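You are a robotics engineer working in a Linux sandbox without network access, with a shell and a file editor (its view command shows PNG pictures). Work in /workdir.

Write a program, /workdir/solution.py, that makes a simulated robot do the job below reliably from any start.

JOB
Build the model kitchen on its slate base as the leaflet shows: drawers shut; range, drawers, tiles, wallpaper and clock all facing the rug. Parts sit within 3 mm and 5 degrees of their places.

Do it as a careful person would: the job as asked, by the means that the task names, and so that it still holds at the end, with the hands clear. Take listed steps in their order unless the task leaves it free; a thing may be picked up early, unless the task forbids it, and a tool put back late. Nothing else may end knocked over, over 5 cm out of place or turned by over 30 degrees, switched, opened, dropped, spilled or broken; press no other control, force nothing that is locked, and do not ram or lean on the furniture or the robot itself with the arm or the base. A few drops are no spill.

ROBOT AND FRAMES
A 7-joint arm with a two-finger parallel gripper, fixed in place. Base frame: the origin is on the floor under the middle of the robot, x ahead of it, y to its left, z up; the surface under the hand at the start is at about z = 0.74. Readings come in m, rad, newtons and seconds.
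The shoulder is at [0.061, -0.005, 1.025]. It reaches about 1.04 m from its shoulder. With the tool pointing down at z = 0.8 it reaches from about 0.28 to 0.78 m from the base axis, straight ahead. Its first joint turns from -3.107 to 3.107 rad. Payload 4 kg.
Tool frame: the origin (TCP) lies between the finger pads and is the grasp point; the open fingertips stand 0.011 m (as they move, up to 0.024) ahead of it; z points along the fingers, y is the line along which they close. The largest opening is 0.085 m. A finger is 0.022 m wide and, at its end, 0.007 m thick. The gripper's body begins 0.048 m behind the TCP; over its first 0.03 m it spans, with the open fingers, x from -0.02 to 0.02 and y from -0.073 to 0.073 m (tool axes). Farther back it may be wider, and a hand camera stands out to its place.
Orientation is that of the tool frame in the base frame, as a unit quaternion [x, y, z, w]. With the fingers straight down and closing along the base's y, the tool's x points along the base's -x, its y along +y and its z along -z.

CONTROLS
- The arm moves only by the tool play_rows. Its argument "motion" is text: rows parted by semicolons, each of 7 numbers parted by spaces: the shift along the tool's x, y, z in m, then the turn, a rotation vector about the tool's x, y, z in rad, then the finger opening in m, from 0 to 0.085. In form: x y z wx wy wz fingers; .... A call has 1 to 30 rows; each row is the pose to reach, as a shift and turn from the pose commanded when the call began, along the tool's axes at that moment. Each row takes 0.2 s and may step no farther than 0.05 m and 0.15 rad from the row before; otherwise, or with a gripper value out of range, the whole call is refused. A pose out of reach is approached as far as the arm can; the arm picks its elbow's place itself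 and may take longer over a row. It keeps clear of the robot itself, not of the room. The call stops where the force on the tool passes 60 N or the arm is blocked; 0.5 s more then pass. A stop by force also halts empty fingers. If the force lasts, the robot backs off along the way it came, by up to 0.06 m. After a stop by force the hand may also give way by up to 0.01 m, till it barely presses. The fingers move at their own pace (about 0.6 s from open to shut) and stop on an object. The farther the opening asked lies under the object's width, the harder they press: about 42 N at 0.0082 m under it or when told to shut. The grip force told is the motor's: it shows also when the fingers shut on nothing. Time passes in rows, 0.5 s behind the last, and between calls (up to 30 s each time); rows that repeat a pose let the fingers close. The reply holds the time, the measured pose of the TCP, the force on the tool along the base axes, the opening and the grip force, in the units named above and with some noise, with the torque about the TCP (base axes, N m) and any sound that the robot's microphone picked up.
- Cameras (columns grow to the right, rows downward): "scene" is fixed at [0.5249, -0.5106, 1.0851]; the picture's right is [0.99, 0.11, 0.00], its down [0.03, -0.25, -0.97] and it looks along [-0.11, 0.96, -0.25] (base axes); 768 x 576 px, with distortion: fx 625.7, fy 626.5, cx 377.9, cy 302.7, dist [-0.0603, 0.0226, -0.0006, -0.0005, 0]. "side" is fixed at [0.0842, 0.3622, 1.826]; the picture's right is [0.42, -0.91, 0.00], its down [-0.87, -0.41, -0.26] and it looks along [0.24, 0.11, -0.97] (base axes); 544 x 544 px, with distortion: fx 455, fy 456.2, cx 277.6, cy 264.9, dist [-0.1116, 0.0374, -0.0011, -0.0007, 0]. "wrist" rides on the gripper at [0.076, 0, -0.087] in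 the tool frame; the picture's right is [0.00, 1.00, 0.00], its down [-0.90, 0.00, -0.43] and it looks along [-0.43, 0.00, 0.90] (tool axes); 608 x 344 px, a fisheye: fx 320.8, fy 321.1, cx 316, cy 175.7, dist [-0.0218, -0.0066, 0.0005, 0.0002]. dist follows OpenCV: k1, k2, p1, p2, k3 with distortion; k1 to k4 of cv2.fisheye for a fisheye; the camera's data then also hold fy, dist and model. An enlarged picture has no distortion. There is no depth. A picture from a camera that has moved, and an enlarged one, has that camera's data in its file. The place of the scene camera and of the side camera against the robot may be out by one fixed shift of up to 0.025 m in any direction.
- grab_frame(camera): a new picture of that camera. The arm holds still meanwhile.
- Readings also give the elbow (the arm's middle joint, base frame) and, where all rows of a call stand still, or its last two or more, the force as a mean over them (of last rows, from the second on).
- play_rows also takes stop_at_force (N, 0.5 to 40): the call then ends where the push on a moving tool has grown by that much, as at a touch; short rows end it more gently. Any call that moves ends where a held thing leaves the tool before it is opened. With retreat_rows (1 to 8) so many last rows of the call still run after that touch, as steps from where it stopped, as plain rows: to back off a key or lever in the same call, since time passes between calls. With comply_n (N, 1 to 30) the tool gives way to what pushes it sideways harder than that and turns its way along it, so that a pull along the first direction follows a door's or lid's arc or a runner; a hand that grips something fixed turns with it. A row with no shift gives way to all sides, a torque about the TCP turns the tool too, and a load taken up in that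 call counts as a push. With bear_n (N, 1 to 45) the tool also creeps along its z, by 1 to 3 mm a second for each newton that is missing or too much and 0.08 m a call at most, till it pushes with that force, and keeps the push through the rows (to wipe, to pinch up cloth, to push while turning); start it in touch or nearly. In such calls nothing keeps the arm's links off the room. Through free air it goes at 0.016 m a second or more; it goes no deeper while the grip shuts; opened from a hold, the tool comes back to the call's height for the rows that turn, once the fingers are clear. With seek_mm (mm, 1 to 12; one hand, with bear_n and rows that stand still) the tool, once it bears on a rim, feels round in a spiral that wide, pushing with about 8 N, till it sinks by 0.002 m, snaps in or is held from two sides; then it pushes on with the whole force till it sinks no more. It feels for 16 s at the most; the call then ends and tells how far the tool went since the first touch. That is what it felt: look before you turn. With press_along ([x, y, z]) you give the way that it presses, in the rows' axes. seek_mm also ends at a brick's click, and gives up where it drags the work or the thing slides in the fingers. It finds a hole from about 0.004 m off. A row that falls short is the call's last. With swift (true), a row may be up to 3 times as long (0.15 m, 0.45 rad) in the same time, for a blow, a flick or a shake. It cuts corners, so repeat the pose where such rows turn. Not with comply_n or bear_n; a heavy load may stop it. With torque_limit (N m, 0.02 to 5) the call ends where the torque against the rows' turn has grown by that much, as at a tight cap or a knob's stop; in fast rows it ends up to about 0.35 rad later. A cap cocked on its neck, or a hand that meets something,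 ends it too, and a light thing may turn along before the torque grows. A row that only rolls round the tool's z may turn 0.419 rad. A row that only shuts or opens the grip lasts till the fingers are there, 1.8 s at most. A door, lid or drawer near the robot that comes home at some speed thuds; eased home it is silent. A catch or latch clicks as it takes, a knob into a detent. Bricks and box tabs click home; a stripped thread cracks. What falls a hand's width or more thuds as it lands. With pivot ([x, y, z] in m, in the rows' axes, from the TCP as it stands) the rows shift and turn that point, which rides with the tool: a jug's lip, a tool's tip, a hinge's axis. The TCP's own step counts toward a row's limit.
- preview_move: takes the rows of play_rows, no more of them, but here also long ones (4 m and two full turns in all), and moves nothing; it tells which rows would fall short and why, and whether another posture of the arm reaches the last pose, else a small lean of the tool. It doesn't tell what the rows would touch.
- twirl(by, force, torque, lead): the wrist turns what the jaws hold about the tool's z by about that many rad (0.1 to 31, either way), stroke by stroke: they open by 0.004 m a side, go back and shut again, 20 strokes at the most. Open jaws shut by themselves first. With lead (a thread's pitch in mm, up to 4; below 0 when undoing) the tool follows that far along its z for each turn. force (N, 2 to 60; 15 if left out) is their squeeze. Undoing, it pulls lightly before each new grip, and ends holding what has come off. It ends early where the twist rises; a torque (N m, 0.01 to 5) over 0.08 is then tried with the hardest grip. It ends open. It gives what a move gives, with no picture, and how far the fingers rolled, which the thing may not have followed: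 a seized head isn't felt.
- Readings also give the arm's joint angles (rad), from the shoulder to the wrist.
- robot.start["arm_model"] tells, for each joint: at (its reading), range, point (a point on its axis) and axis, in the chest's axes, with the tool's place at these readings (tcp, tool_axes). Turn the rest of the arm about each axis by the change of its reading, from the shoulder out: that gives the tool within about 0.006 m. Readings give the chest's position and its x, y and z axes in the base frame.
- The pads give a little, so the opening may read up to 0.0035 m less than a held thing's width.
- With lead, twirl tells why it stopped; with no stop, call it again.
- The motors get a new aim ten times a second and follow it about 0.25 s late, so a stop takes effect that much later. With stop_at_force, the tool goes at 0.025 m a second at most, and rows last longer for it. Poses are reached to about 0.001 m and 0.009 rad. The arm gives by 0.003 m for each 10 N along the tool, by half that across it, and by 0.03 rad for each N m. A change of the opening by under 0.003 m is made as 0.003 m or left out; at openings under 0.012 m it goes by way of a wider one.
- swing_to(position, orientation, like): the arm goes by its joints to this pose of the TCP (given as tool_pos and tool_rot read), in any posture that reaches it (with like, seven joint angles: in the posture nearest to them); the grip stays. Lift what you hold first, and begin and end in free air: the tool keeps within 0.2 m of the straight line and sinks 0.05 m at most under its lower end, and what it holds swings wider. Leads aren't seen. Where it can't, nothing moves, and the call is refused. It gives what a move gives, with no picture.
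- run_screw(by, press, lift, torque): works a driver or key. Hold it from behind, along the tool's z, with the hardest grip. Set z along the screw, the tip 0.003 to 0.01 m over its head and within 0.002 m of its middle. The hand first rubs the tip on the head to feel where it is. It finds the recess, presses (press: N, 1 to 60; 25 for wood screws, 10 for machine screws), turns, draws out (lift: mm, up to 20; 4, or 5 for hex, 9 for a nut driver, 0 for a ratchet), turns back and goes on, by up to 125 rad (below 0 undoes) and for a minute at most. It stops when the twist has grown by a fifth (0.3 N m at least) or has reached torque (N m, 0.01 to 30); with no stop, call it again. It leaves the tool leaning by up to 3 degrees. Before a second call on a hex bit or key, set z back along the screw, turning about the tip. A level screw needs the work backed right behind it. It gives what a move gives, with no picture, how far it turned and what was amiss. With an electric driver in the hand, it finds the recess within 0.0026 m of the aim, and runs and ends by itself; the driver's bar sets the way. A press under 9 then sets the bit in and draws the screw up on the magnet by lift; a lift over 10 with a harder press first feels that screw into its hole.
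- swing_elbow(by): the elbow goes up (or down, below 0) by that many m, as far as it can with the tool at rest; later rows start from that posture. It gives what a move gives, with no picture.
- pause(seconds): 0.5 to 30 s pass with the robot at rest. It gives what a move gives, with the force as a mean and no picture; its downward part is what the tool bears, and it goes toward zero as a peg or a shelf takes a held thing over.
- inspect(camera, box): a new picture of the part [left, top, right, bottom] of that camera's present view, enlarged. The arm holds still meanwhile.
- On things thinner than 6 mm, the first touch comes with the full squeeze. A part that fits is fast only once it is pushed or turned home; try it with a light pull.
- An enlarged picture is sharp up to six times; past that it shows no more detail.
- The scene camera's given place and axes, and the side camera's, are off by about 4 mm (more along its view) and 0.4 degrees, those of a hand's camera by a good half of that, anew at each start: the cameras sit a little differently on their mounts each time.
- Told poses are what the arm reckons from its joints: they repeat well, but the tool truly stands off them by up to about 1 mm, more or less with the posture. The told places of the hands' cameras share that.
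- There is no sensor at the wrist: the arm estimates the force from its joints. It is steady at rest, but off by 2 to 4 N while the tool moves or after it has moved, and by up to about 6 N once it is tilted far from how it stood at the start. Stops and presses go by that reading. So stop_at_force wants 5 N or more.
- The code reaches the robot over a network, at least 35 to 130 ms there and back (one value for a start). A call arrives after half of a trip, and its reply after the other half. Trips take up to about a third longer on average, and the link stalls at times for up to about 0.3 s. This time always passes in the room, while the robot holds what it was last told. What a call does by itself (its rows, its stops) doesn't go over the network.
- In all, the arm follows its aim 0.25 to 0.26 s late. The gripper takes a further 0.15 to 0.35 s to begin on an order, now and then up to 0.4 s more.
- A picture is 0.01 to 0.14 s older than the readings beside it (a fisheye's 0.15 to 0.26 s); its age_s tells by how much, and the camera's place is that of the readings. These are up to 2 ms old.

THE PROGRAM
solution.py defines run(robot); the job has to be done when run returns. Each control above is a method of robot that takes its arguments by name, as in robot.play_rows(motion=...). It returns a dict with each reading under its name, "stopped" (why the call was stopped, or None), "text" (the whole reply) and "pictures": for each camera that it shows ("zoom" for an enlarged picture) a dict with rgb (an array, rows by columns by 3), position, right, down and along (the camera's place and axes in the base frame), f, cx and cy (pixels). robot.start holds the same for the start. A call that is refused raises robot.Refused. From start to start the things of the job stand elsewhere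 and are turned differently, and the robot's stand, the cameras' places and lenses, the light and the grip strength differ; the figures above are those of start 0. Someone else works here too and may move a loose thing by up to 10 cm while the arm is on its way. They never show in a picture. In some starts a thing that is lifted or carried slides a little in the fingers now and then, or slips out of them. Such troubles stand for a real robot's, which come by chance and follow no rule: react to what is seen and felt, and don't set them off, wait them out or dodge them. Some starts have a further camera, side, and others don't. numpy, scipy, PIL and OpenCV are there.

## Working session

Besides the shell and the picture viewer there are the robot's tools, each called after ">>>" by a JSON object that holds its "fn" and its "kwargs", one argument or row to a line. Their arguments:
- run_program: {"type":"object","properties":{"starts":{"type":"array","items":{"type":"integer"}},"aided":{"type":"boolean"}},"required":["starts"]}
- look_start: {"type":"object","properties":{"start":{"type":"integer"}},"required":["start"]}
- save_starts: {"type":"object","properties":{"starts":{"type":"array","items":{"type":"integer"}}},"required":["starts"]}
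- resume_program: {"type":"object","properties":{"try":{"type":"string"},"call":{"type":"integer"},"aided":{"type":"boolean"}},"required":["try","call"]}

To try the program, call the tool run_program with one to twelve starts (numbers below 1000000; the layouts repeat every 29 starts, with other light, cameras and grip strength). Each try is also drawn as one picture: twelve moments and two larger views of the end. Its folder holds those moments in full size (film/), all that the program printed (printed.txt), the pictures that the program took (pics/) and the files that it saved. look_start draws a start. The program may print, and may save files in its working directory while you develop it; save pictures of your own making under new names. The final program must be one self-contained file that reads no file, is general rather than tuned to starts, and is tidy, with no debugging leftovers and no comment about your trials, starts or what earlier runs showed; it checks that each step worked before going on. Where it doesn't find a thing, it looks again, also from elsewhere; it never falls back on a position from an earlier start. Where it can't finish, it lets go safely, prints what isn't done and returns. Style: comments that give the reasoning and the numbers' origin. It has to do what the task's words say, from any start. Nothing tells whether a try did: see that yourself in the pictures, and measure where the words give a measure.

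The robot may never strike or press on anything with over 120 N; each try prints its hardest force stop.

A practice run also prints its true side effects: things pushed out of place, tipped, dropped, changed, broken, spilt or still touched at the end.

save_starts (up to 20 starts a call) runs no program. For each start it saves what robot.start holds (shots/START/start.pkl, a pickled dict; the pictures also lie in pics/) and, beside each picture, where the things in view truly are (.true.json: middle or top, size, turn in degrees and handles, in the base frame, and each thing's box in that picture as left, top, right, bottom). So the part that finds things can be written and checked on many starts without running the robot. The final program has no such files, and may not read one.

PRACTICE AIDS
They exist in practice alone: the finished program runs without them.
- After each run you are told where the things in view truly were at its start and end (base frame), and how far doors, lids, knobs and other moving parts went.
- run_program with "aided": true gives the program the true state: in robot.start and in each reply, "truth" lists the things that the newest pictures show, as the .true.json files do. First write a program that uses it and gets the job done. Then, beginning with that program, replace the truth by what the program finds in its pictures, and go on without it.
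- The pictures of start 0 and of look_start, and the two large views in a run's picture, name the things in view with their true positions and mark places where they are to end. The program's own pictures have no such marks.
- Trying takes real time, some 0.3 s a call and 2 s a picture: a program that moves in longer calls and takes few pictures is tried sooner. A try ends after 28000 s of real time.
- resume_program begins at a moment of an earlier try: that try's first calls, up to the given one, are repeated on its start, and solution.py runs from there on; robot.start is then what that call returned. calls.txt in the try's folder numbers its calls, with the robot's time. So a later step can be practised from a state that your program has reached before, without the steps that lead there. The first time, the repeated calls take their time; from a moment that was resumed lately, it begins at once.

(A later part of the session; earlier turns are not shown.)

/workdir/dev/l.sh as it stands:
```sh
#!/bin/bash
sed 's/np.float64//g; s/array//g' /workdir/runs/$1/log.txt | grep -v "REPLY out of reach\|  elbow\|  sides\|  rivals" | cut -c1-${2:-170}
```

```bash
cd /workdir; cat src/f_find.py src/h_grasp.py; cat dev/ck.py dev/offline.py dev/stock.py
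```

```text
# ---------------------------------------------------------------- telling things in pictures

def best_views(shape, T, views, others, count):
    X = apply(T, shape.p[::1 + len(shape.p) // 40])
    worth = np.array([view.shows(X, others).mean() ** 2 * view.f / np.linalg.norm(view.eye - X.mean(0)) for view in views])
    return [views[k] for k in np.argsort(-worth)[:count] if worth[k] > 0.1 * worth.max()]


def level_slack(T, shift, yaw):
    """Slack (see refine) of a thing that stays on a level surface, on whichever side it rests."""
    up = np.abs(T[2, :3])
    return np.r_[shift * np.sqrt(np.maximum(1 - up ** 2, 0)), yaw * up]


def footprint(X):
    return cv2.convexHull((X[:, :2] / MM).astype(np.float32))


def misplaced(shape, T, others, leeway=0.0):
    """Whether it would hang in the air, or run into another thing by more than that share of its outline."""
    corners = apply(T, shape.corners)
    outline, bottom = footprint(corners), corners[:, 2].min()
    carried = on_table = bottom < TABLE + 0.012
    for other, U in others:
        theirs = apply(U, other.corners)
        low = theirs[theirs[:, 2] < bottom + 0.04]
        area = cv2.intersectConvexConvex(outline, footprint(low))[0] if len(low) else 0
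        rise = theirs[:, 2].max() - bottom  # pegs stand up to 7 mm out of a top
        if area > 60 + leeway * cv2.contourArea(outline) and (on_table or rise > 8 * MM):
            return True
        carried |= area > 0 and abs(rise) < 8 * MM
    return not carried


def off_hue(colours, tones, table_tones):
    """How far tones are from the nearest of these colours' hues, which count from the table's. Full sun washes hues out."""
    seen, glare, offs = (tones - table_tones)[..., 1:], np.clip((tones[..., 0] - 4.9) / 0.4, 0, 1), []
    for hue in colours[:, 1:]:
        depth = np.clip(seen @ hue / (hue @ hue + 1e-6), 0.75 - 0.55 * glare, 1.3)
        offs.append(np.linalg.norm(seen - depth[..., None] * hue, axis=-1))
    return np.maximum(np.min(offs, 0) - 0.07 - 0.1 * glare, 0) * (1 - burnt(tones))


def off_colour(kind, T, views, table_tones, others):
    """How much the colour within the outline speaks against this kind; brightness counts against the table round it."""
    shape, random, offs = kind.shape, np.random.default_rng(0), []
    inside = apply(T, shape.middle + 0.75 * np.sqrt(random.random((60, 1))) * (random.choice(shape.p, 60) - shape.middle))
    outside = lathe([(shape.radius + 0.012, TABLE)], *apply(T, shape.middle)[:2])
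    for view in views:
        spots = inside[view.shows(inside, others)], outside[view.shows(outside, [*others, (shape, T)])]
        if len(spots[0]):
            tones, table = (view.tones(view.project(X))[:, 0] if len(X) else table_tones[None] for X in spots)
            darker = np.abs(np.median(tones[:, 0]) - np.median(table[:, 0]) - kind.tones(T)[:, 0]).min()
            offs.append(0.6 * np.median(off_hue(kind.tones(T), tones, table_tones)) + 0.08 * np.clip(darker - 0.35, 0, 1))
    return np.median(offs) if offs else 0.1


def sightings(kind, chart, table_tones, others, count, rest=None, facing=None):
    """Likely poses of that kind of thing on the chart, each with a grade from 0 to about 0.9."""
    shape, leeway, rest = kind.shape, 0.0 if rest is None else 0.4, kind.upright if rest is None else rest
    spins = kind.turns != ROUND or abs(rest[2, 2]) < 0.9
    width, depth, _ = np.ptp(apply(rest, shape.corners), axis=0)
    # From above a thing is easily taken the wrong way round, a nearly square one also sideways.
    ways = np.arange(0, 2 * np.pi, np.pi / 2 if abs(width - depth) < 0.15 * width else np.pi) if spins and kind.turns != 2 else [0]
    blur = min(width, depth, 0.04) / 4 / chart.cell
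    tones = cv2.GaussianBlur(np.where(chart.seen[..., None], chart.tones, table_tones), (0, 0), blur)
    handicap = 0.6 * off_hue(kind.tones(rest), tones, table_tones)
    found = []
    for score, place in chart.candidates(shape, rest, 2 * np.pi / max(kind.turns, 1) * spins, handicap):
        poses = [place @ spin(EZ * way) @ rest for way in ways]
        poses = [T for T in poses if chart.covers(apply(T, shape.corners), 0.03) and not misplaced(shape, T, others, leeway)]
        poses = [T for T in poses if facing is None or unit(facing - T[:3, 3]) @ T[:3, 1] < -0.2]
        views = best_views(shape, poses[0], chart.views, others, 3 if shape.radius < 0.1 else 6) if poses else []
        if not views:
            continue
        if shape.radius > 0.15:  # its long edges say little about where it stands along them
            shifts = [np.outer(spaced(0.11, 0.003), T[:3, 0]) for T in poses]
            poses = [moved(T, s[search(shape, [T], s, views, 0.003, others).argmax()]) for T, s in zip(poses, shifts)]
        T, share, _ = max((refine(shape, T, views, (4, 3, 2, 1.5, 1.2), level_slack(T, 5 * MM, 0.15 * spins), others) for T in poses),
                          key=lambda fit: fit.evidence)
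        found.append(((score + share) / 2 - off_colour(kind, T, views, table_tones, others), T))
        if len(found) == count:
            break
    return sorted(found, key=lambda sighting: -sighting[0])


def attitudes(kind, seeds):
    """Poses round these ones, tilted in steps of 6 mm at the rim, and for a small thing all its other attitudes too."""
    shape, X = kind.shape, apply(seeds[0], kind.core)
    steps = np.arange(-3, 4) * min(6 * MM / shape.radius, 10 * DEG)
    poses = [about(apply(T, kind.core), seeds[0][:3, :3] @ w) @ T for T in seeds for w in across(seeds[0], steps)]
    if shape.radius < 0.06:
        z = np.linspace(-0.99, 0.99, 80)
        ups = np.c_[np.sqrt(1 - z * z)[:, None] * np.c_[np.cos(2.4 * np.arange(80)), np.sin(2.4 * np.arange(80))], z]  # a golden spiral
        if kind.turns == ROUND:
            ups = [turn(EX * a * DEG) @ EZ for a in range(5, 180, 10)]
        tilts = [turn(unit(np.cross(up, EZ)) * np.arccos(up[2])) for up in ups]
        poses += [pose(X, turn(EZ * yaw * DEG) @ R) @ pose(-kind.core) for R in tilts for yaw in range(0, 360, 15)]
    return poses


def across(T, steps):
    """A grid of turns about the two of a pose's axes that are nearest to level."""
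    a, b = np.eye(3)[np.argsort(np.abs(T[2, :3]))[:2]]
    return [s * a + t * b for s in steps for t in steps]


def lies(shape, T, others):
    """Whether it touches the table or another thing there, and runs into neither. Pegs may reach into it."""
    height = apply(T, shape.corners)[:, 2].min() - TABLE
    touched = [(other, U) for other, U in others if gap(shape, T, other, U, 3 * MM) < 3 * MM]
    deepest = min([height] + [other.distance(apply(inv(U) @ T, shape.p)).min() for other, U in touched])
    twins = [np.linalg.norm(apply(U, shape.middle) - apply(T, shape.middle)) < 5 * MM for other, U in touched if other is shape]
    return deepest > -2.5 * MM and (height < 3 * MM or bool(touched)) and not any(twins)


def settle(kind, seeds, views, table_tones, others):
    """The grade and the pose of a thing that lies somewhere near the seeds: any way up, or leaning on something."""
    shape, poses = kind.shape, attitudes(kind, seeds)
    step = max(0.1 * min(shape.radius, 0.04), 2.5 * MM)
    sideways = spaced(max(2 * step, 0.01 * (kind.turns == ROUND), 7.5 * MM), step)
    shifts = np.array(list(itertools.product(sideways, sideways, np.arange(-2, 4) * step)))
    scores = search(shape, poses, shifts, views, step)
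    starts = [moved(poses[k], shifts[scores[k].argmax()]) for k in np.argsort(-scores.max(1))[:30]]
    slack = (4 * MM,) * 3 + (0.15, 0.15, 0.15 * (kind.turns != ROUND))
    fits = [refine(shape, T, views, (4, 3, 2, 1.2, 0.8, 0.6), slack, others, blur=BLUR) for T in seeds + starts]
    fits = [fit for fit in fits if lies(shape, fit.T, others)]
    graded = [(fit.evidence - fit.length * off, fit.share - off, fit.T) for fit in fits for off in [off_colour(kind, fit.T, views, table_tones, others)]]
    _, grade, T = max(graded, key=lambda entry: entry[0], default=(0, 0, seeds[0]))
    return grade, levelled(kind, T)


def levelled(kind, T):
    """The pose without what is mere noise in its tilt; a round thing is spun so that its x is level."""
    middle = apply(T, kind.shape.middle)
    if kind.turns == ROUND and abs(T[2, 2]) < 0.999:
        T = T @ spin(EZ * np.arctan2(T[2, 0], -T[2, 1]))
    up = T[:3, :3] @ max((rest[2, :3] for rest in kind.rests), key=lambda up: up @ T[2, :3])
    if up[2] > np.cos(1.2 * MM / min(kind.shape.radius, 0.04)):
        T = about(middle, unit(np.cross(up, EZ)) * np.arccos(min(up[2], 1))) @ T
        height = apply(T, kind.shape.corners)[:, 2].min() - TABLE
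        T = moved(T, EZ * sum(level - height for level in (0, BASE_HEIGHT) if abs(level - height) < 2.5 * MM))
    return T


# ---------------------------------------------------------------- choosing a grasp

TIP_CLEARANCE = 1.8 * MM  # over what a part stands on; the tool truly stands up to 1 mm off its told pose
SKEWS = np.arange(-32, 33, 4) * DEG  # for things that the hand reaches only when it leans across the pads
PAD_WIDTH, PAD_LENGTH, PAD_THICKNESS = 22 * MM, 37.5 * MM, 7 * MM


class Grasp(NamedTuple):
    cost: float
    G: np.ndarray  # the tool's pose in the part's frame
    axis: np.ndarray  # the part's axis that the pads close along
    width: float
    openings: tuple  # to come with, the roomiest first
    skew: float  # of the pads against the faces; the part turns by that once it is free to


def grasps(kind, ups, skews=(0,), pinches=None, hover=0.0):
    """Ways to take a part that keep the fingertips off what it stands on.

    `ups` are the part's axes that point up, in turn; with the last one it hovers by that much.
    """
    found = []
    for number, (axis, block) in enumerate(pinches or PINCHES[kind]):
        lo, hi = block.min(0) * MM, block.max(0) * MM
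        middle, width = (lo + hi) / 2, (hi - lo) @ axis
        faces, flanks = (np.array(list(itertools.product(*(np.linspace(a, b, 2 if k else n) for a, b, k in zip(low, hi, axis))))) - middle
                         for low, n in ((lo, 5), (lo * [1, 1, 0], 25)))  # the flanks go on down to the part's foot
        for pitch, skew in itertools.product(np.arange(-180, 180, 5) * DEG, skews):
            z = turn(axis * pitch) @ -(EY if axis[2] else EZ)
            R = np.c_[np.cross(axis, z), axis, z] @ turn(EX * skew)
            lean = max(np.arccos(np.clip(-R[:, 2] @ up, -1, 1)) for up in ups)
            if lean > 61 * DEG:
                continue
            x, _, z = (faces @ R).T
            _, y, along = (flanks @ R).T
            y = y[along < z.max() + 4 * MM]
            # A skewed hand dips one fingertip the deeper the wider it opens, so it opens only just enough.
            openings = tuple(min(w, WIDE_OPEN) for w in (np.ptp(y) + np.array([0.012, 0.006]) if skew else width + np.array([0.02, 0.009])))
            aside = np.arange(-12, 13) * MM
            depth = np.full(len(aside), z.max() + 3 * MM)
            for up in ups:
                ux, uy, uz = up @ R
                room = middle @ up - (kind.shape.corners @ up).min() - TIP_CLEARANCE - PAD_WIDTH / 2 * abs(ux) + hover * (up is ups[-1])
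                depth = np.minimum(depth, (room + aside * ux - (openings[-1] / 2 + PAD_THICKNESS) * abs(uy)) / -uz)
            inside = np.minimum(PAD_WIDTH / 2 - np.abs(x - aside[:, None]), depth[:, None] - z)
            inside = np.clip(np.minimum(inside, PAD_LENGTH + z - depth[:, None]) / (3 * MM), 0, 1)
            cover = np.minimum(*(inside[:, faces @ axis * side > 0].mean(1) for side in (1, -1)))
            k = np.argmax(cover - 2 * np.abs(aside))
            if cover[k] > (0.3 if kind is VASE else 0.15):  # the pads' edges would squeeze out a bulb
                G = pose(middle + R @ [aside[k], (y.min() + y.max()) / 2, depth[k] - fingertip(width)], R)
                cost = 0.6 * lean + 0.5 * (1 - cover[k]) + 0.12 * min(number, 3) + 2 * abs(skew)
                found += [Grasp(cost, G @ spin(EZ * flip), axis, width, openings, -skew if flip else skew) for flip in (0, np.pi)]
    return sorted(found, key=lambda grasp: grasp.cost)


def alike(kind, T):
    """The poses in which the thing looks just as it does in this one."""
    return [T @ spin(EZ * a) for a in np.linspace(0, 2 * np.pi, (kind.turns or 24) if abs(T[2, 2]) > 0.9 else 1, endpoint=False)]


def strain(T):
    """How near the arm is to its limits there; infinite beyond them."""
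    q = joints(T)
    if q is None:
        return np.inf
    beyond = np.maximum([q[0] - MAST, 0.2 - q[1], 0.7 - q[3], 0.5 - q[5], abs(q[6]) - 2.6], 0)
    return 0.05 * abs(q[6]) + beyond @ [0.5, 1, 0.5, 1, 0.5]


class Plan(NamedTuple):
    cost: float
    grasp: Grasp
    source: np.ndarray  # the part's pose, turned to suit the grasp if it looks the same that way
    target: np.ndarray
    opening: float  # at the source
    release: float  # opening at the target


def easiest(world, thing, poses, grasp, openings, way):
    """Among these poses of the thing, the one where the grasp is easiest to make; `way` lists shifts that the hand comes by."""
    best = np.inf, None, None
    strains = [max(strain(moved(T @ grasp.G, shift)) for shift in (way[0], way[-1])) for T in poses]
    for k in np.argsort(strains):
        for number, opening in enumerate(openings):
            if strains[k] + 0.1 * number >= best[0]:
                break
            hands = [(hand(opening), moved(poses[k] @ grasp.G, shift)) for shift in way]
            if lowest(hands) < TABLE + MM or min(gap(*body, thing.shape, poses[k], MM) for body in hands) < MM:
                continue
            hands.append((hand(grasp.width), hands[0][1]))
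            room = world.clearance(hands, 10 * MM, [thing])
            cost = strains[k] + 0.1 * number + 0.6 * (1 - room / (10 * MM))
            if room > 1.2 * MM and cost < best[0]:
                best = cost, poses[k], opening
    return best


STRAIGHT_UP = np.outer([0, 0.012, 0.025, 0.04, 0.06, 0.085], EZ)


def feasible(world, thing, T, options):
    """The best few of the grasps that can be made on the thing at that pose."""
    good = (grasp for grasp in options if easiest(world, thing, alike(thing.kind, T), grasp, grasp.openings, STRAIGHT_UP)[1] is not None)
    return list(itertools.islice(good, 12))


def plan_move(world, thing, source, target, options, way=STRAIGHT_UP):
    """The best of the grasps that suits both ends, or None."""
    best = None
    for grasp in options:
        if best and grasp.cost >= best.cost:
            break
        first = easiest(world, thing, alike(thing.kind, source), grasp, grasp.openings, STRAIGHT_UP)
        if first[1] is None or best and grasp.cost + first[0] >= best.cost:
            continue
        second = easiest(world, thing, alike(thing.kind, target), aligned(grasp), grasp.width + np.array([0.012, 0.006]), way)
        if second[1] is not None and not (best and grasp.cost + first[0] + second[0] >= best.cost):
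            best = Plan(grasp.cost + first[0] + second[0], grasp, first[1], second[1], first[2], second[2])
    return best


def aligned(grasp):
    """The grasp as it is once the part has turned flat against the pads."""
    tip = pose(EZ * (fingertip(grasp.width) - 8 * MM))
    return grasp._replace(G=grasp.G @ tip @ spin(EX * -grasp.skew) @ inv(tip), skew=0.0)
__name__='x'
exec(open('/workdir/dev/stock.py').read())
ims=[]
for run,xy in (('056_start107',(174,-156.7)),('056_start107',(-125,-90.5)),('056_start131',(386.8,90.8)),('056_start127',(339,197.6)),('056_start127',(154.9,-179.8)),('051_start59',(377,138))):
    b,V=stockviews(run); X=apply(b.base.T,(xy[0]*MM,xy[1]*MM,-BASE_HEIGHT+0.015))
    near=[v for v in V if np.linalg.norm(v.project(X)-v.size/2)<45 and np.linalg.norm(v.eye-X)<0.3][-2:]
    if len(near)<2: print(run,'few'); continue
    bodies=b.world.bodies(*b.world.all(CLOCK),*b.world.all(LEAFLET)); r=CLOCK.shape.radius
    chart=Chart(near,pose((*(X[:2]-r-0.025),TABLE)),(2*r+0.05,)*2,bodies,MM)
    f=sightings(CLOCK,chart,b.table_tones,bodies,2)
    T=f[0][1]; fit=refine(CLOCK.shape,T,near,(1.2,),level_slack(T,MM,0.05),bodies); f2=refine(CLOCK.shape,T,near,CLOSE_FIT,level_slack(T,3*MM,0.1),bodies,blur=BLUR)
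    print(run,xy,[round(float(g),2) for g,_ in f],'share',round(fit.share,2),round(f2.share,2),'off',round(off_colour(CLOCK,T,near,b.table_tones,bodies),2),b.table_tones)
    for v in near: ims.append(draw(v,[(CLOCK.shape,T)],size=380,m=90,dot=10))
mont(ims,4)
exec(open('/workdir/dev/head.py').read().replace("START=int(os.getcwd().split('start')[-1]); LOG=open('log.txt','w')","START=0; LOG=sys.stdout"))
class Fake:
    Refused=Exception; start=None
def load(path):
    b=restore(Builder,Fake(),path); ROBOT.clear()
    feet=np.vstack([apply(T,s.corners) for s,T in b.world.bodies(*b.world.all(STAND))]); b.world.table=ConvexHull(feet[feet[:,2]<TABLE+0.01,:2]).equations
    return b
def fill(b,n):
    "pretend place n is built"
    p=PLACES[n]; t=next(t for t in b.world.all(p.kind) if t.place is None); t.T=b.base.T@p.T; t.place=n
# rebuilds the stock-taking views of a run from its pics/ folder (no posture correction)
exec(open('/workdir/dev/offline.py').read())
import json,glob
def stockviews(run,n=None):
    b=load(run+'/cp_stock.pkl'); st=pickle.load(open(f'/workdir/runs/{run}/cp_stock.pkl','rb')); V=[]
    for f in sorted(glob.glob(f'/workdir/runs/{run}/pics/*_zoom.json'),key=lambda f:int(os.path.basename(f).split('_')[0])):
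        if int(os.path.basename(f).split('_')[0])>st['n'] or n and len(V)>=n: break
        p={k:np.array(v) if isinstance(v,list) else v for k,v in json.load(open(f)).items()}; p['rgb']=cv2.imread(f[:-4]+'png')[...,::-1].copy()
        v=View(p,b.arm.mount,0.085,None); v.rgb=p['rgb']; V.append(v)
    return b,V
if __name__=='__main__' and len(sys.argv)>1 and 'start' in sys.argv[1]:
    b,V=stockviews(sys.argv[1]); a,c=int(sys.argv[2]),int(sys.argv[3])
    ims=[]
    for i,v in list(enumerate(V))[a:c]:
        im=cv2.resize(v.rgb[...,::-1].copy(),(380,380),interpolation=cv2.INTER_AREA); cv2.putText(im,str(i),(5,20),0,.6,(0,0,255),2); ims.append(im)
    print(len(V)); mont(ims,4)
```

```bash
cd /workdir; cat src/l_job.py; sed -n '/def nudge/,$p' src/i_hand.py
```

```text
# ---------------------------------------------------------------- the whole job

TRIES = 10  # for one place, counting the moves that put a fallen part right


class Builder(PanelFitter):
    """Builds the kitchen, one place after the other, and puts right what goes wrong on the way."""

    def __init__(self, robot):
        super().__init__(robot)
        self.lost = []  # what has got away and is still to be found
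        self.swung = None  # while the rack is swung forward: by which end, and its heading before

    def next_place(self):
        return next((number for number in range(len(PLACES)) if not self.part_at(number)), None)

    def behind_rack(self, thing):
        x, y, _ = apply(inv(self.world.all(RACK)[0].T), thing.centre)
        return abs(x) < 0.2 and y > 0.05 and bool(self.loose(WALL))

    def pull_rack(self, thing):
        """Swings the rack forward, so that the leaning hand gets to a part behind it."""
        group, options, choice = self.rack_group(), grasps(thing.kind, [thing.T[2, :3]], SKEWS), None
        movable = [other for other in self.loose(*PINCHES) if other is not thing]
        side = 1 if apply(inv(group[0].T), thing.centre + 0.1 * unit(SHOULDER - thing.centre))[0] > 0 else -1
        for angle in np.array([12, 18, 24]) * DEG:
            swept = [(part.shape, self.swing(side, s * angle) @ part.T) for part in group for s in (0, 0.33, 0.67, 1)]
            if self.world.clearance(swept[3::4], 2 * MM, group + movable) < 2 * MM:
                break
            choice, self.reserved = angle, swept
            if feasible(self.world.supposing(group, self.swing(side, 0.7 * angle)), thing, thing.T, options):
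                break
        if choice is None:
            raise Trouble("no room to move the rack")
        for other in movable:
            if min(gap(*body, *other.body, 5 * MM) for body in self.reserved) < 4 * MM:
                self.clear_away(other)
        heading = yaw_of(group[0].T)
        self.swing_rack(side, choice)
        self.swung = side, heading

    def return_rack(self, kind):
        """Swings the rack back once no part of that kind is behind it. If that cannot be done, it is still within its limits."""
        if not self.swung or self.held or kind is not WALL and any(map(self.behind_rack, self.loose(kind))):
            return
        (side, heading), self.swung, self.reserved = self.swung, None, []
        angle = side * wrap(yaw_of(self.world.all(RACK)[0].T) - heading)
        if abs(angle) > 4 * DEG and self.rack_hook(side, angle):
            self.swing_rack(side, angle)

    def clear_away(self, thing):
        self.study(thing)
        if not self.stage(thing):
            self.nudge(thing)

    def blocker(self, thing, X, possible):
        """Another loose part near X that has to go to make something possible, if there is one."""
        near = sorted((other for other in self.loose(*PINCHES) if other is not thing), key=lambda other: np.linalg.norm(other.centre - X))[:4]
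        count = next((k for k in range(len(near) + 1) if possible(self.world.supposing(near[:k]))), 0)
        return near[count - 1] if count else None

    def make_way(self, thing, place):
        """Does one thing towards getting a part to its place, where no single grasp does that."""
        spots, options = self.free_spots(thing, thing.kind.upright)[:1], grasps(thing.kind, [thing.T[2, :3]])
        other = self.blocker(thing, self.target(place)[:3, 3], lambda world: all(self.plan_for(thing, T, place, world) for T in spots))
        if not other and self.stage(thing, place):
            return
        other = other or self.blocker(thing, thing.centre, lambda world: feasible(world, thing, thing.T, options))
        if other:
            self.clear_away(other)
        elif self.behind_rack(thing) and not self.swung:
            self.pull_rack(thing)
        else:
            self.nudge(thing)

    def fetch(self, place):
        """Takes a loose part for that place, with a grasp that suits the place too."""
        if not self.loose(place.kind):
            self.search_table([place.kind])
        loose = self.loose(place.kind)
        if not loose:
            raise Trouble(f"the {place.kind.name} is nowhere to be seen")
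        plans = [self.plan_for(thing, thing.T, place) for thing in loose]
        costs = [plan.cost if plan else 9 + polar(thing.T)[1] for plan, thing in zip(plans, loose)]
        # What has fallen onto the base is in the way there.
        thing = loose[np.argmin([cost - 20 * self.on_base(thing) for cost, thing in zip(costs, loose)])]
        for _ in range(6):
            self.study(thing)
            plan = self.plan_for(thing, thing.T, place)
            if plan:
                log("plan", thing.kind.name, round(plan.cost, 2), plan.grasp.G[:3, 3] / MM, plan.grasp.G[:3, 2], plan.opening, plan.release)  # DEV
                self.take(thing, plan)
                return plan
            self.make_way(thing, place)
            self.return_rack(place.kind)
        raise Trouble(f"no way to take the {thing.kind.name}")

    def in_place(self, thing, T):
        return any(np.less(apart(U @ pose(thing.shape.middle), T @ pose(thing.shape.middle)), NEAR_ENOUGH).all()
                   for U in (alike(thing.kind, thing.T) if thing.kind.turns != ROUND else [thing.T @ spin(EZ * yaw_of(inv(thing.T) @ T))]))

    def adopt(self, place):
        """A loose part that has come to rest in that place by itself, or a drawer that only needs shutting."""
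        for thing in self.loose(place.kind):
            out = -(inv(self.target(place)) @ thing.T)[1, 3] * (place.kind is DRAWER)
            if -2 * MM < out < 0.035 and self.in_place(thing, self.target(place) @ flat(0, -out, 0)):
                if out > MM:
                    poses = [thing.T @ pose(DRAWER_FRONT + (0, -0.03, 0.035), turn(EZ * way) @ DOWN) for way in (np.pi / 2, -np.pi / 2)]
                    self.arm.grip = PUSHING_GAP
                    self.go(max(poses, key=lambda T: self.fits_hand([T], PUSHING_GAP)))
                    self.push_shut(thing, place)
                return thing
        return None

    def build(self, number):
        place = PLACES[number]
        log(f"=== {number} {place.kind.name}")  # DEV
        self.return_rack(place.kind)
        thing = self.adopt(place)
        log("adopted") if thing else None  # DEV
        if not thing and place.kind in IN_RACK:
            thing = self.held or self.fetch_panel(place)
            self.slot_in(place)
        elif not thing:
            plan, thing = self.fetch(place), self.held
            {DRAWER: self.slide_in, MANTEL: self.cap}.get(place.kind, self.seat)(place, plan)
        thing.place = number
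        print(f"Built in: {place.kind.name} ({number + 1} of {len(PLACES)}).")
        D = inv(self.base.T @ place.T) @ thing.T  # DEV
        log(f"BUILT {number} {place.kind.name}", D[:3, 3] / MM, round(yaw_of(D) / DEG, 1))  # DEV

    def straighten(self, thing):
        """A panel can stay leaning in its slot. Gripping it, or the mantel on it, sets it upright."""
        T = self.base.T @ PLACES[thing.place].T
        if thing.kind is MANTEL:
            options = [(grasp.G, grasp.width) for grasp in grasps(MANTEL, [EZ], pinches=[(EY, box(12, 28, -9.9, 9.9, 5, 17.3))])]
        else:
            options = [(moved(G, EX * -G[0, 3] * inward), width) for inward in (1, 0) for side in (1, -1)
                       for G, width in [panel_grasp(thing.kind, side, 0.016)]]
        for G, width in options:
            if self.fits_hand([T @ G, moved(T @ G, EZ * 0.05)], width + 0.016, thing):
                log("straighten", thing.kind.name)  # DEV
                self.arm.grip = width + 0.016
                self.go(moved(T @ G, EZ * 0.05))
                self.enter(T @ G, stop_at_force=TOUCH)
                self.arm.set_grip(width - SQUEEZE)
                if thing.kind is WALL:  # lifted a little, its foot comes free of what it has stuck on
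                    self.move([moved(self.arm.aim, EZ * z) for z in (0.004, -0.001)], stride=0.002, pressing=True)
                    self.arm.pause()
                    log("  reseated", self.arm.force)  # DEV
                self.arm.set_grip(width + SLACK_GRIP)
                self.arm.pause()
                self.arm.set_grip(width + 0.016)
                self.back_out()
                return self.shift(self.part_at(PLACES[thing.place].on) if thing.kind is MANTEL else thing,
                                  self.base.T @ PLACES[PLACES[thing.place].on].T if thing.kind is MANTEL else T)
        raise Trouble(f"no way to set the {thing.kind.name} upright")

    def survey(self):
        """Measures the model afresh from several sides. A part that is not in its place counts as loose again."""
        self.arm.tag = "survey"  # DEV
        self.arm.grip, built = WIDE_OPEN, self.built()
        spots = [(x, 0.01, 0.04) for x in (-0.085, 0, 0.085)] + [(x, 0.045, 0.14) for x in (0.06, -0.06)] * (not self.loose(TILES))
        for again in (False, True):
            views = self.looks((around(apply(self.base.T, spot), 0.04), 0.24, self.base.T[:3, :3] @ (side, -0.7, 1), 0.085, [self.base, *built])
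                               for spot in spots for side in (-0.45, 0.45))
            self.shift(self.base, self.locate([self.base, *built], views, self.base.T).T)
            self.shift(self.base, self.fit(self.base, views).T)
            fits = [self.fit_model([view], (4, 3) + CLOSE_FIT) for view in views]
            if np.average([fit.share for fit in fits], weights=[fit.length + 1e-6 for fit in fits]) > SEEN:
                break
            if again:
                raise Trouble("the base does not show")
            self.find_group([self.base, *built])
        # What is left of the arm's own error differs with the posture, so each view is shifted until it agrees on the base.
        for view, fit in zip(views, fits):
            if fit.share > SEEN and fit.length > 0.3 and apart(fit.T, self.base.T)[0] < 3.5 * MM:
                view.correct(self.base.T @ inv(fit.T))
        for thing in built:
            if thing.kind in (MANTEL, *IN_RACK):  # these can lean, and take along what is on them
                fit = self.fit(thing, views, reaches=(5, 4, 3) + CLOSE_FIT)
                if fit.share > SEEN and fit.length > 0.4:
                    self.shift(thing, fit.T)
        for thing in built[::-1]:
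            # What carries a part that is in its place is in its own too, and is mostly hidden.
            if not any(PLACES[other.place].on == thing.place for other in self.built()):
                self.audit(thing, views)

    def audit(self, thing, views):
        """Keeps a part as built unless the pictures clearly show it elsewhere, or nowhere."""
        place, others, turning = PLACES[thing.place], self.world.bodies(thing), thing.kind.turns != ROUND
        home = refine(thing.shape, thing.T, views, (1.5, 1, 0.8, 0.8), (0.5 * MM,) * 3 + (0.01, 0.01, 0.01 * turning), others, blur=BLUR)
        fits = [self.fit(thing, views, reaches=(6, 4, 3) + CLOSE_FIT)]
        if thing.kind is CLOCK:
            fits += [self.fit(thing, views, thing.T @ spin(EZ * np.pi))]
        if thing.kind is not DRAWER:  # it may stand on its peg
            slack = (2 * MM,) * 3 + (0.08, 0.08, 0.06 * turning)
            fits += [refine(thing.shape, moved(thing.T, EZ * place.sink), views, (3,) + CLOSE_FIT, slack, others, blur=BLUR)]
        best = max(fits, key=lambda fit: fit.share)
        D, F = (inv(self.base.T @ place.T) @ T for T in (home.T, best.T))  # DEV
        log(f"  audit {thing.place} {thing.kind.name[:5]} {home.share:.2f} {home.length / MM:.0f}", D[:3, 3] / MM, turn_of(D) / DEG, f"best {best.share:.2f}", F[:3, 3] / MM, turn_of(F) / DEG)  # DEV
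        if home.length < 0.1 or home.share > max(best.share - 0.15, 0.35):
            return
        if best.share < SEEN:
            log("AUDIT gone", thing.kind.name)  # DEV
            thing.place = None
            self.lost.append(Lost(thing, "is not in its place", True))
        elif not self.in_place(Thing(thing.kind, best.T), self.target(place)):
            log("AUDIT loose", thing.kind.name)  # DEV
            thing.T, thing.place = best.T, None

    def leaning(self):
        """The built parts that stand on or in a slot and lean out of their places."""
        return [thing for thing in self.world.things if thing.kind in (MANTEL, WALL) and thing.place is not None
                and abs(apply(inv(self.base.T @ PLACES[thing.place].T), thing.centre)[1]) > 1.5 * MM]

    def free_hand(self):
        """Gets the hand empty and clear of the things. A panel stays in it, as it cannot be put aside."""
        self.arm.pause()
        if self.held and self.arm.stop and self.held.kind not in IN_RACK:  # it has met something, so it is not where it was thought to be
            self.trace = None
        if self.held and not self.holding():
            self.held.T = self.arm.tool @ self.hold
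            log("DROPPED", self.held.kind.name, "at", apply(inv(self.base.T), self.held.centre) / MM)  # DEV
            self.lost.append(Lost(self.held, "fell", True))
            self.held = None
        if not self.held and self.arm.opening > self.arm.grip + 3 * MM:
            self.arm.set_grip(self.arm.opening + 8 * MM)
        self.raise_elbow()
        self.back_out()
        if self.held and self.nipped:  # it is back in its slot
            self.release(self.arm.opening + PANEL_ROOM)
            self.move([self.arm.aim @ pose(EZ * -0.06)])
        self.nipped = False
        if self.held and self.held.kind in IN_RACK:
            return self.move([moved(self.arm.aim, EZ * 0.01)])
        if self.held:
            self.put_aside()
        self.move([moved(self.arm.aim, EZ * max(self.floor + 0.03 - self.arm.aim[2, 3], 0))])
        self.arm.set_grip(WIDE_OPEN)

    def let_go(self):
        """Leaves the hand empty, open and high above the table, whatever has gone before."""
        if self.holding():
            with contextlib.suppress(Trouble):
                self.back_out()
                self.put_aside()
        if self.holding():  # wherever it is, it is lowered until it rests on something
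            self.arm.follow([moved(self.arm.aim, EZ * (TABLE - lowest(self.load_at(self.arm.aim))))], 0.004, stop_at_force=TOUCH)
            self.release(self.arm.opening + 8 * MM)
        self.held = None
        with contextlib.suppress(Trouble):
            self.back_out()
        self.climb(TALLEST + 0.04 - self.arm.aim[2, 3])
        self.arm.set_grip(WIDE_OPEN)

    def find_panel(self, panel):
        """A panel that has got away may still stand in the base or the rack, and have been moved with that."""
        place = next(place for place in PLACES if place.kind is panel.kind)
        rack = self.world.all(RACK)[0]
        self.world.things = [thing for thing in self.world.things if thing is not panel] + [panel]
        if apart(panel.T, self.target(place))[0] < 0.03:
            self.survey()
            fit = self.fit_slotted(panel, place, self.slant_views(panel))
        elif apart(panel.T, rack.T @ IN_RACK[panel.kind])[0] < 0.05:
            panel.T = rack.T @ IN_RACK[panel.kind]
            self.find_group(self.rack_group())
            fit = self.fit(panel, self.slant_views(panel), reaches=(8, 6, 5, 4, 3) + CLOSE_FIT)
        else:
            fit = Fit(panel.T, 0, 0)
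        if fit.share > SEEN:
            panel.T = fit.T
        else:
            self.world.things.remove(panel)
            self.find_again(panel, True)

    def recover(self):
        self.arm.tag = "recover"  # DEV
        self.free_hand()
        while self.lost and not self.held:
            thing, fallen = self.lost[0].thing, self.lost[0].fallen
            if thing is self.base or thing.place is not None:
                self.survey()
            elif thing.kind in IN_RACK:
                self.find_panel(thing)
            else:
                self.world.things = [other for other in self.world.things if other is not thing]
                self.find_again(thing, fallen)
            self.lost.pop(0)

    def build_all(self):
        """Goes on until a survey finds every part in its place. There is one before the wall too, which bars the way to the rest."""
        failures, troubled, surveyed = collections.Counter(), False, False
        while True:
            number = self.next_place()
            try:
                if troubled or self.lost:
                    self.recover()
                    if failures[number] in (3, 7) and not self.held:  # the fault may lie with what is built
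                        self.survey()
                    troubled = False
                elif number in (None, len(PLACES) - 1) and not surveyed and not self.held:
                    self.survey()
                    surveyed = not self.lost
                elif number in (None, len(PLACES) - 1) and self.leaning() and failures["leaning"] < 4 and not self.held:
                    failures["leaning"] += 1
                    self.straighten(self.leaning()[0])
                    surveyed = False
                elif number is None:
                    return
                else:
                    failures[number] += 1
                    self.build(number)
                    checkpoint(self, str(number))  # DEV
                    surveyed = False
            except Exception as trouble:  # a refused call, or a fit that breaks down on a poor picture, is met in the same way
                log("TROUBLE", trouble)  # DEV
                print(f"Setback: {trouble}.")
                log("BUG", traceback.format_exc()) if not isinstance(trouble, Trouble) else None  # DEV
                failures[number] += troubled or number is None
                self.lost += [trouble] * isinstance(trouble, Lost)
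                troubled = True
                if failures[number] > TRIES:
                    raise
    def nudge(self, thing):
        """Drags a thing that leaves the fingers no room into the open, by pressing their shut tips on its top."""
        def room(shift, rise, limit):
            return self.world.clearance([(thing.shape, moved(thing.T, shift + EZ * rise))], limit, [thing])

        shifts = [turn(EZ * a) @ EX * 0.035 for a in self.world.random.uniform(0, 1) + np.arange(12) * np.pi / 6]
        blocked = min(room(0, 3 * MM, 3 * MM), 0) - 1.5 * MM
        shifts = [shift for shift in shifts if all(room(s * shift, 3 * MM, 3 * MM) > blocked for s in (0.2, 0.4, 0.7, 1))]
        shifts.sort(key=lambda shift: -room(shift / 2, 0.015, 0.015) - room(shift, 0.015, 0.015) - min(self.world.inland(thing.centre + shift), 0.05))
        top = np.r_[thing.centre[:2], apply(thing.T, thing.shape.corners)[:, 2].max() + 6 * MM]
        for shift, k in itertools.product(shifts[:4], np.argsort(np.hypot(GAZES[:, 3], GAZES[:, 4]))[:700]):
            R = turn(EZ * polar(thing.T)[0]) @ GAZE_AXES[k]
            T = pose(top - R[:, 2] * fingertip(0), R)
            if joints(T) is None or self.world.clearance([(hand(0), T)], 3 * MM, [thing]) < 2 * MM:
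                continue
            while (space := gap(hand(0), T, *thing.body, 0.01)) > 0.2 * MM and lowest([(hand(0), T)]) > TABLE:
                T = moved(T, EZ * -space)
            T = moved(T, EZ * -NUDGING_PRESS)
            way = [moved(T, d) for d in (EZ * 0.05, EZ * 0.015, 0, shift / 2, shift, shift + EZ * 0.05)]
            hands = [(hand(0), U) for U in way]
            if all(joints(U) is not None for U in way) and lowest(hands) > TABLE + MM and self.world.clearance(hands, 2 * MM, [thing]) > 1.2 * MM:
                log("nudge", thing.kind.name, shift / MM, R[:, 2])  # DEV
                self.arm.grip = 0.0
                self.go(way[0])
                self.move(way[1:2])
                self.move(way[2:5], stride=0.004, pressing=True)
                self.move(way[5:])
                thing.T = moved(thing.T, shift)
                raise Lost(thing, "has been nudged", True)
        raise Trouble(f"no way to take the {thing.kind.name}")

    def put_aside(self):
        """Sets the held thing down on the table: the right way up if that can be done, else as it hangs in the fingers."""
        thing, grasp = self.held, Grasp(0, inv(self.hold), None, self.arm.opening, (), 0)
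        if not self.trace:
            self.climb(SWAY)
        thing.T, yaws = self.arm.tool @ self.hold, np.array([0, 1, -1, 2, -2, 3, -3, 4]) * np.pi / 4
        rest = max(thing.kind.rests, key=lambda rest: rest[2, :3] @ thing.T[2, :3] + 0.5 * rest[2, 2])
        spots = self.free_spots(thing, rest)
        for spot in spots if self.trace else ():
            poses = [about(spot[:3, 3], EZ * yaw) @ spot for yaw in yaws]
            poses = [T for T in poses if self.world.clearance([(thing.shape, T)], 0.01) > 5 * MM]
            _, T, opening = easiest(self.world, thing, poses, grasp, grasp.width + np.array([0.012, 0.006]), STRAIGHT_UP)
            if T is not None:
                return self.set_down(T, opening)
        here = [pose(thing.centre)] * int(self.world.inland(thing.centre) > thing.shape.radius)
        for yaw, spot in itertools.product(yaws, here + spots):
            T = about(spot[:3, 3], EZ * yaw) @ moved(self.arm.tool, spot[:3, 3] - thing.centre)
            T = moved(T, EZ * (TABLE - lowest(self.load_at(T))))
            bodies = [body for rise in (0, 0.03, 0.06) for body in self.load_at(moved(T, EZ * rise))]
            if strain(T) + strain(moved(T, EZ * 0.06)) < np.inf and self.world.clearance(bodies, 0.012) > 0.01:
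                return self.let_down(moved(T, EZ * (0.01 + SWAY)))
        raise Trouble(f"no room to set the {thing.kind.name} down")
```

```bash
cd /workdir; dev/l.sh 056_start145 170 | tail -60; ls runs/056_start145 | head -50
```

```text
[2697]   model#382 0.69 886 [-0.04  0.39  0.  ] 0.3
[2697]   fit#382 tile panel 0.62 233 [ 0.29 -0.71  0.01] 0.7 lean -1.21
[2697]   fit#382 mantel 0.79 4001 [-0.04  0.02  0.  ] -0.0 
[2697]   fit#382 plant 0.67 175 [-0.18  0.07  0.  ] 0.0 
[2697]   audit 16 plant 0.90 262 [ 0.35 -0.26  0.76] [-0.09 -0.06 -0.48] best 0.91 [ 0.35 -0.38  0.85] [-0.33 -0.08 -0.48]
[2697]   fit#382 hotplate lid 0.83 923 [ 0.03 -0.09  0.  ] 0.0 
[2697]   audit 13 hotpl 0.85 939 [ 0.29 -0.15  0.03] [ 0.83 -0.12 -0.22] best 0.83 [ 0.27 -0.28  0.  ] [ 0.   -0.   -0.22]
[2697]   fit#382 hotplate lid 0.83 1020 [-0.12  0.   -0.  ] 0.0 
[2697]   audit 12 hotpl 0.85 1037 [-0.09 -0.09 -0.01] [ 0.87 -0.13 -0.22] best 0.83 [-0.11 -0.26  0.  ] [ 0.   -0.   -0.22]
[2697]   fit#382 scone board 0.66 593 [0.51 0.08 0.  ] 0.0 
[2697]   audit 11 scone 0.82 914 [ 0.09 -0.32  0.6 ] [ 0.35 -0.21 -0.22] best 0.82 [ 0.1  -0.29  0.65] [ 0.66 -0.24 -0.22]
[2697]   fit#382 worktop 0.71 1331 [0.48 0.5  0.  ] 0.0 
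[2697]   audit 9 workt 0.83 1484 [-0.17 -0.21  0.7 ] [-0.2   0.24 -0.12] best 0.83 [-0.18 -0.22  0.72] [-0.22  0.25 -0.12]
[2697]   fit#382 worktop 0.79 1400 [-0.21  0.27  0.  ] -0.0 
[2697]   audit 8 workt 0.86 1434 [-0.01  0.3   0.57] [ 0.06 -0.33  0.15] best 0.86 [-0.    0.28  0.59] [ 0.06 -0.35  0.14]
[2697]   fit#382 drawer 0.76 523 [-0.35  0.11  0.  ] -0.2 
[2697]   audit 7 drawe 0.90 518 [ 0.5  -0.1   0.08] [-1.31 -0.24 -0.09] best 0.76 [ 0.5   0.21 -0.  ] [-0.    0.   -0.05]
[2697]   fit#382 drawer 0.81 633 [0.11 0.48 0.  ] -0.3 
[2697]   audit 6 drawe 0.90 630 [-0.31  0.04 -0.11] [-1.23 -0.09 -0.02] best 0.81 [-0.26  0.37  0.  ] [-0.    0.    0.01]
[2697]   fit#382 drawer 0.73 665 [-0.12  0.49  0.  ] -0.1 
[2697]   audit 5 drawe 0.93 576 [-0.82 -0.43  0.1 ] [-1.56 -0.38 -0.38] best 0.73 [-0.85 -0.14  0.  ] [ 0.    0.   -0.34]
[2697]   fit#382 drawer 0.76 626 [-0.44 -0.02  0.  ] -0.0 
[2697]   audit 4 drawe 0.87 617 [-0.04 -0.03  0.  ] [-1.19  0.18  0.4 ] best 0.76 [0.   0.39 0.  ] [ 0.   -0.    0.38]
[2697]   fit#382 drawer 0.76 566 [-3.98 -0.79  0.  ] 0.1 
[2697]   audit 3 drawe 0.36 166 [ 2.33  3.6  -0.11] [0.06 0.04 0.16] best 0.76 [0.11 0.48 0.  ] [ 0.   -0.    0.28]
[2697]   fit#382 drawer 0.76 558 [-1.83 -3.39 -0.  ] -0.0 
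[2697]   audit 2 drawe 0.38 444 [-0.92  3.67 -0.49] [0.53 0.   0.95] best 0.76 [-0.17  0.09  0.  ] [0.   0.   0.37]
[2697] === 17 vase
[2739]   fit#384 vase 0.75 221 [ 0.11  0.21 -0.  ] 0.0 
[2739] TROUBLE no way to take the vase
[2749] === 17 vase
[2758]   fit#386 vase 0.74 221 [-0.22  0.01 -0.  ] 0.0 
[2758] TROUBLE no way to take the vase
[2768] === 17 vase
[2777]   fit#388 vase 0.74 221 [ 0.23 -0.05 -0.  ] 0.0 
[2777] TROUBLE no way to take the vase
[2787] === 17 vase
[2796]   fit#390 vase 0.75 221 [ 0.15  0.02 -0.  ] 0.0 
[2796] TROUBLE no way to take the vase
[2796] Traceback (most recent call last):
  File "solution.py", line 6, in run
    b.build_all(); log('DONE')
    ~~~~~~~~~~~^^
  File "/workdir/src/l_job.py", line 315, in build_all
    self.build(number)
    ~~~~~~~~~~^^^^^^^^
  File "/workdir/src/l_job.py", line 127, in build
    plan, thing = self.fetch(place), self.held
                  ~~~~~~~~~~^^^^^^^
  File "/workdir/src/l_job.py", line 96, in fetch
    self.make_way(thing, place)
    ~~~~~~~~~~~~~^^^^^^^^^^^^^^
  File "/workdir/src/l_job.py", line 76, in make_way
    self.nudge(thing)
    ~~~~~~~~~~^^^^^^^
  File "/workdir/src/i_hand.py", line 344, in nudge
    raise Trouble(f"no way to take the {thing.kind.name}")
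<run_path>.Trouble: no way to take the vase

[2805] CPU 402
calls.txt
cp_0.pkl
cp_1.pkl
cp_10.pkl
cp_11.pkl
cp_12.pkl
cp_13.pkl
cp_14.pkl
cp_15.pkl
cp_16.pkl
cp_2.pkl
cp_3.pkl
cp_4.pkl
cp_5.pkl
cp_6.pkl
cp_7.pkl
cp_8.pkl
cp_9.pkl
cp_stock.pkl
film
film.png
log.pkl
log.txt
my_mant.png
my_tile.png
my_tilea.png
my_tileb.png
my_tilec.png
pics
printed.txt
solution.py
```

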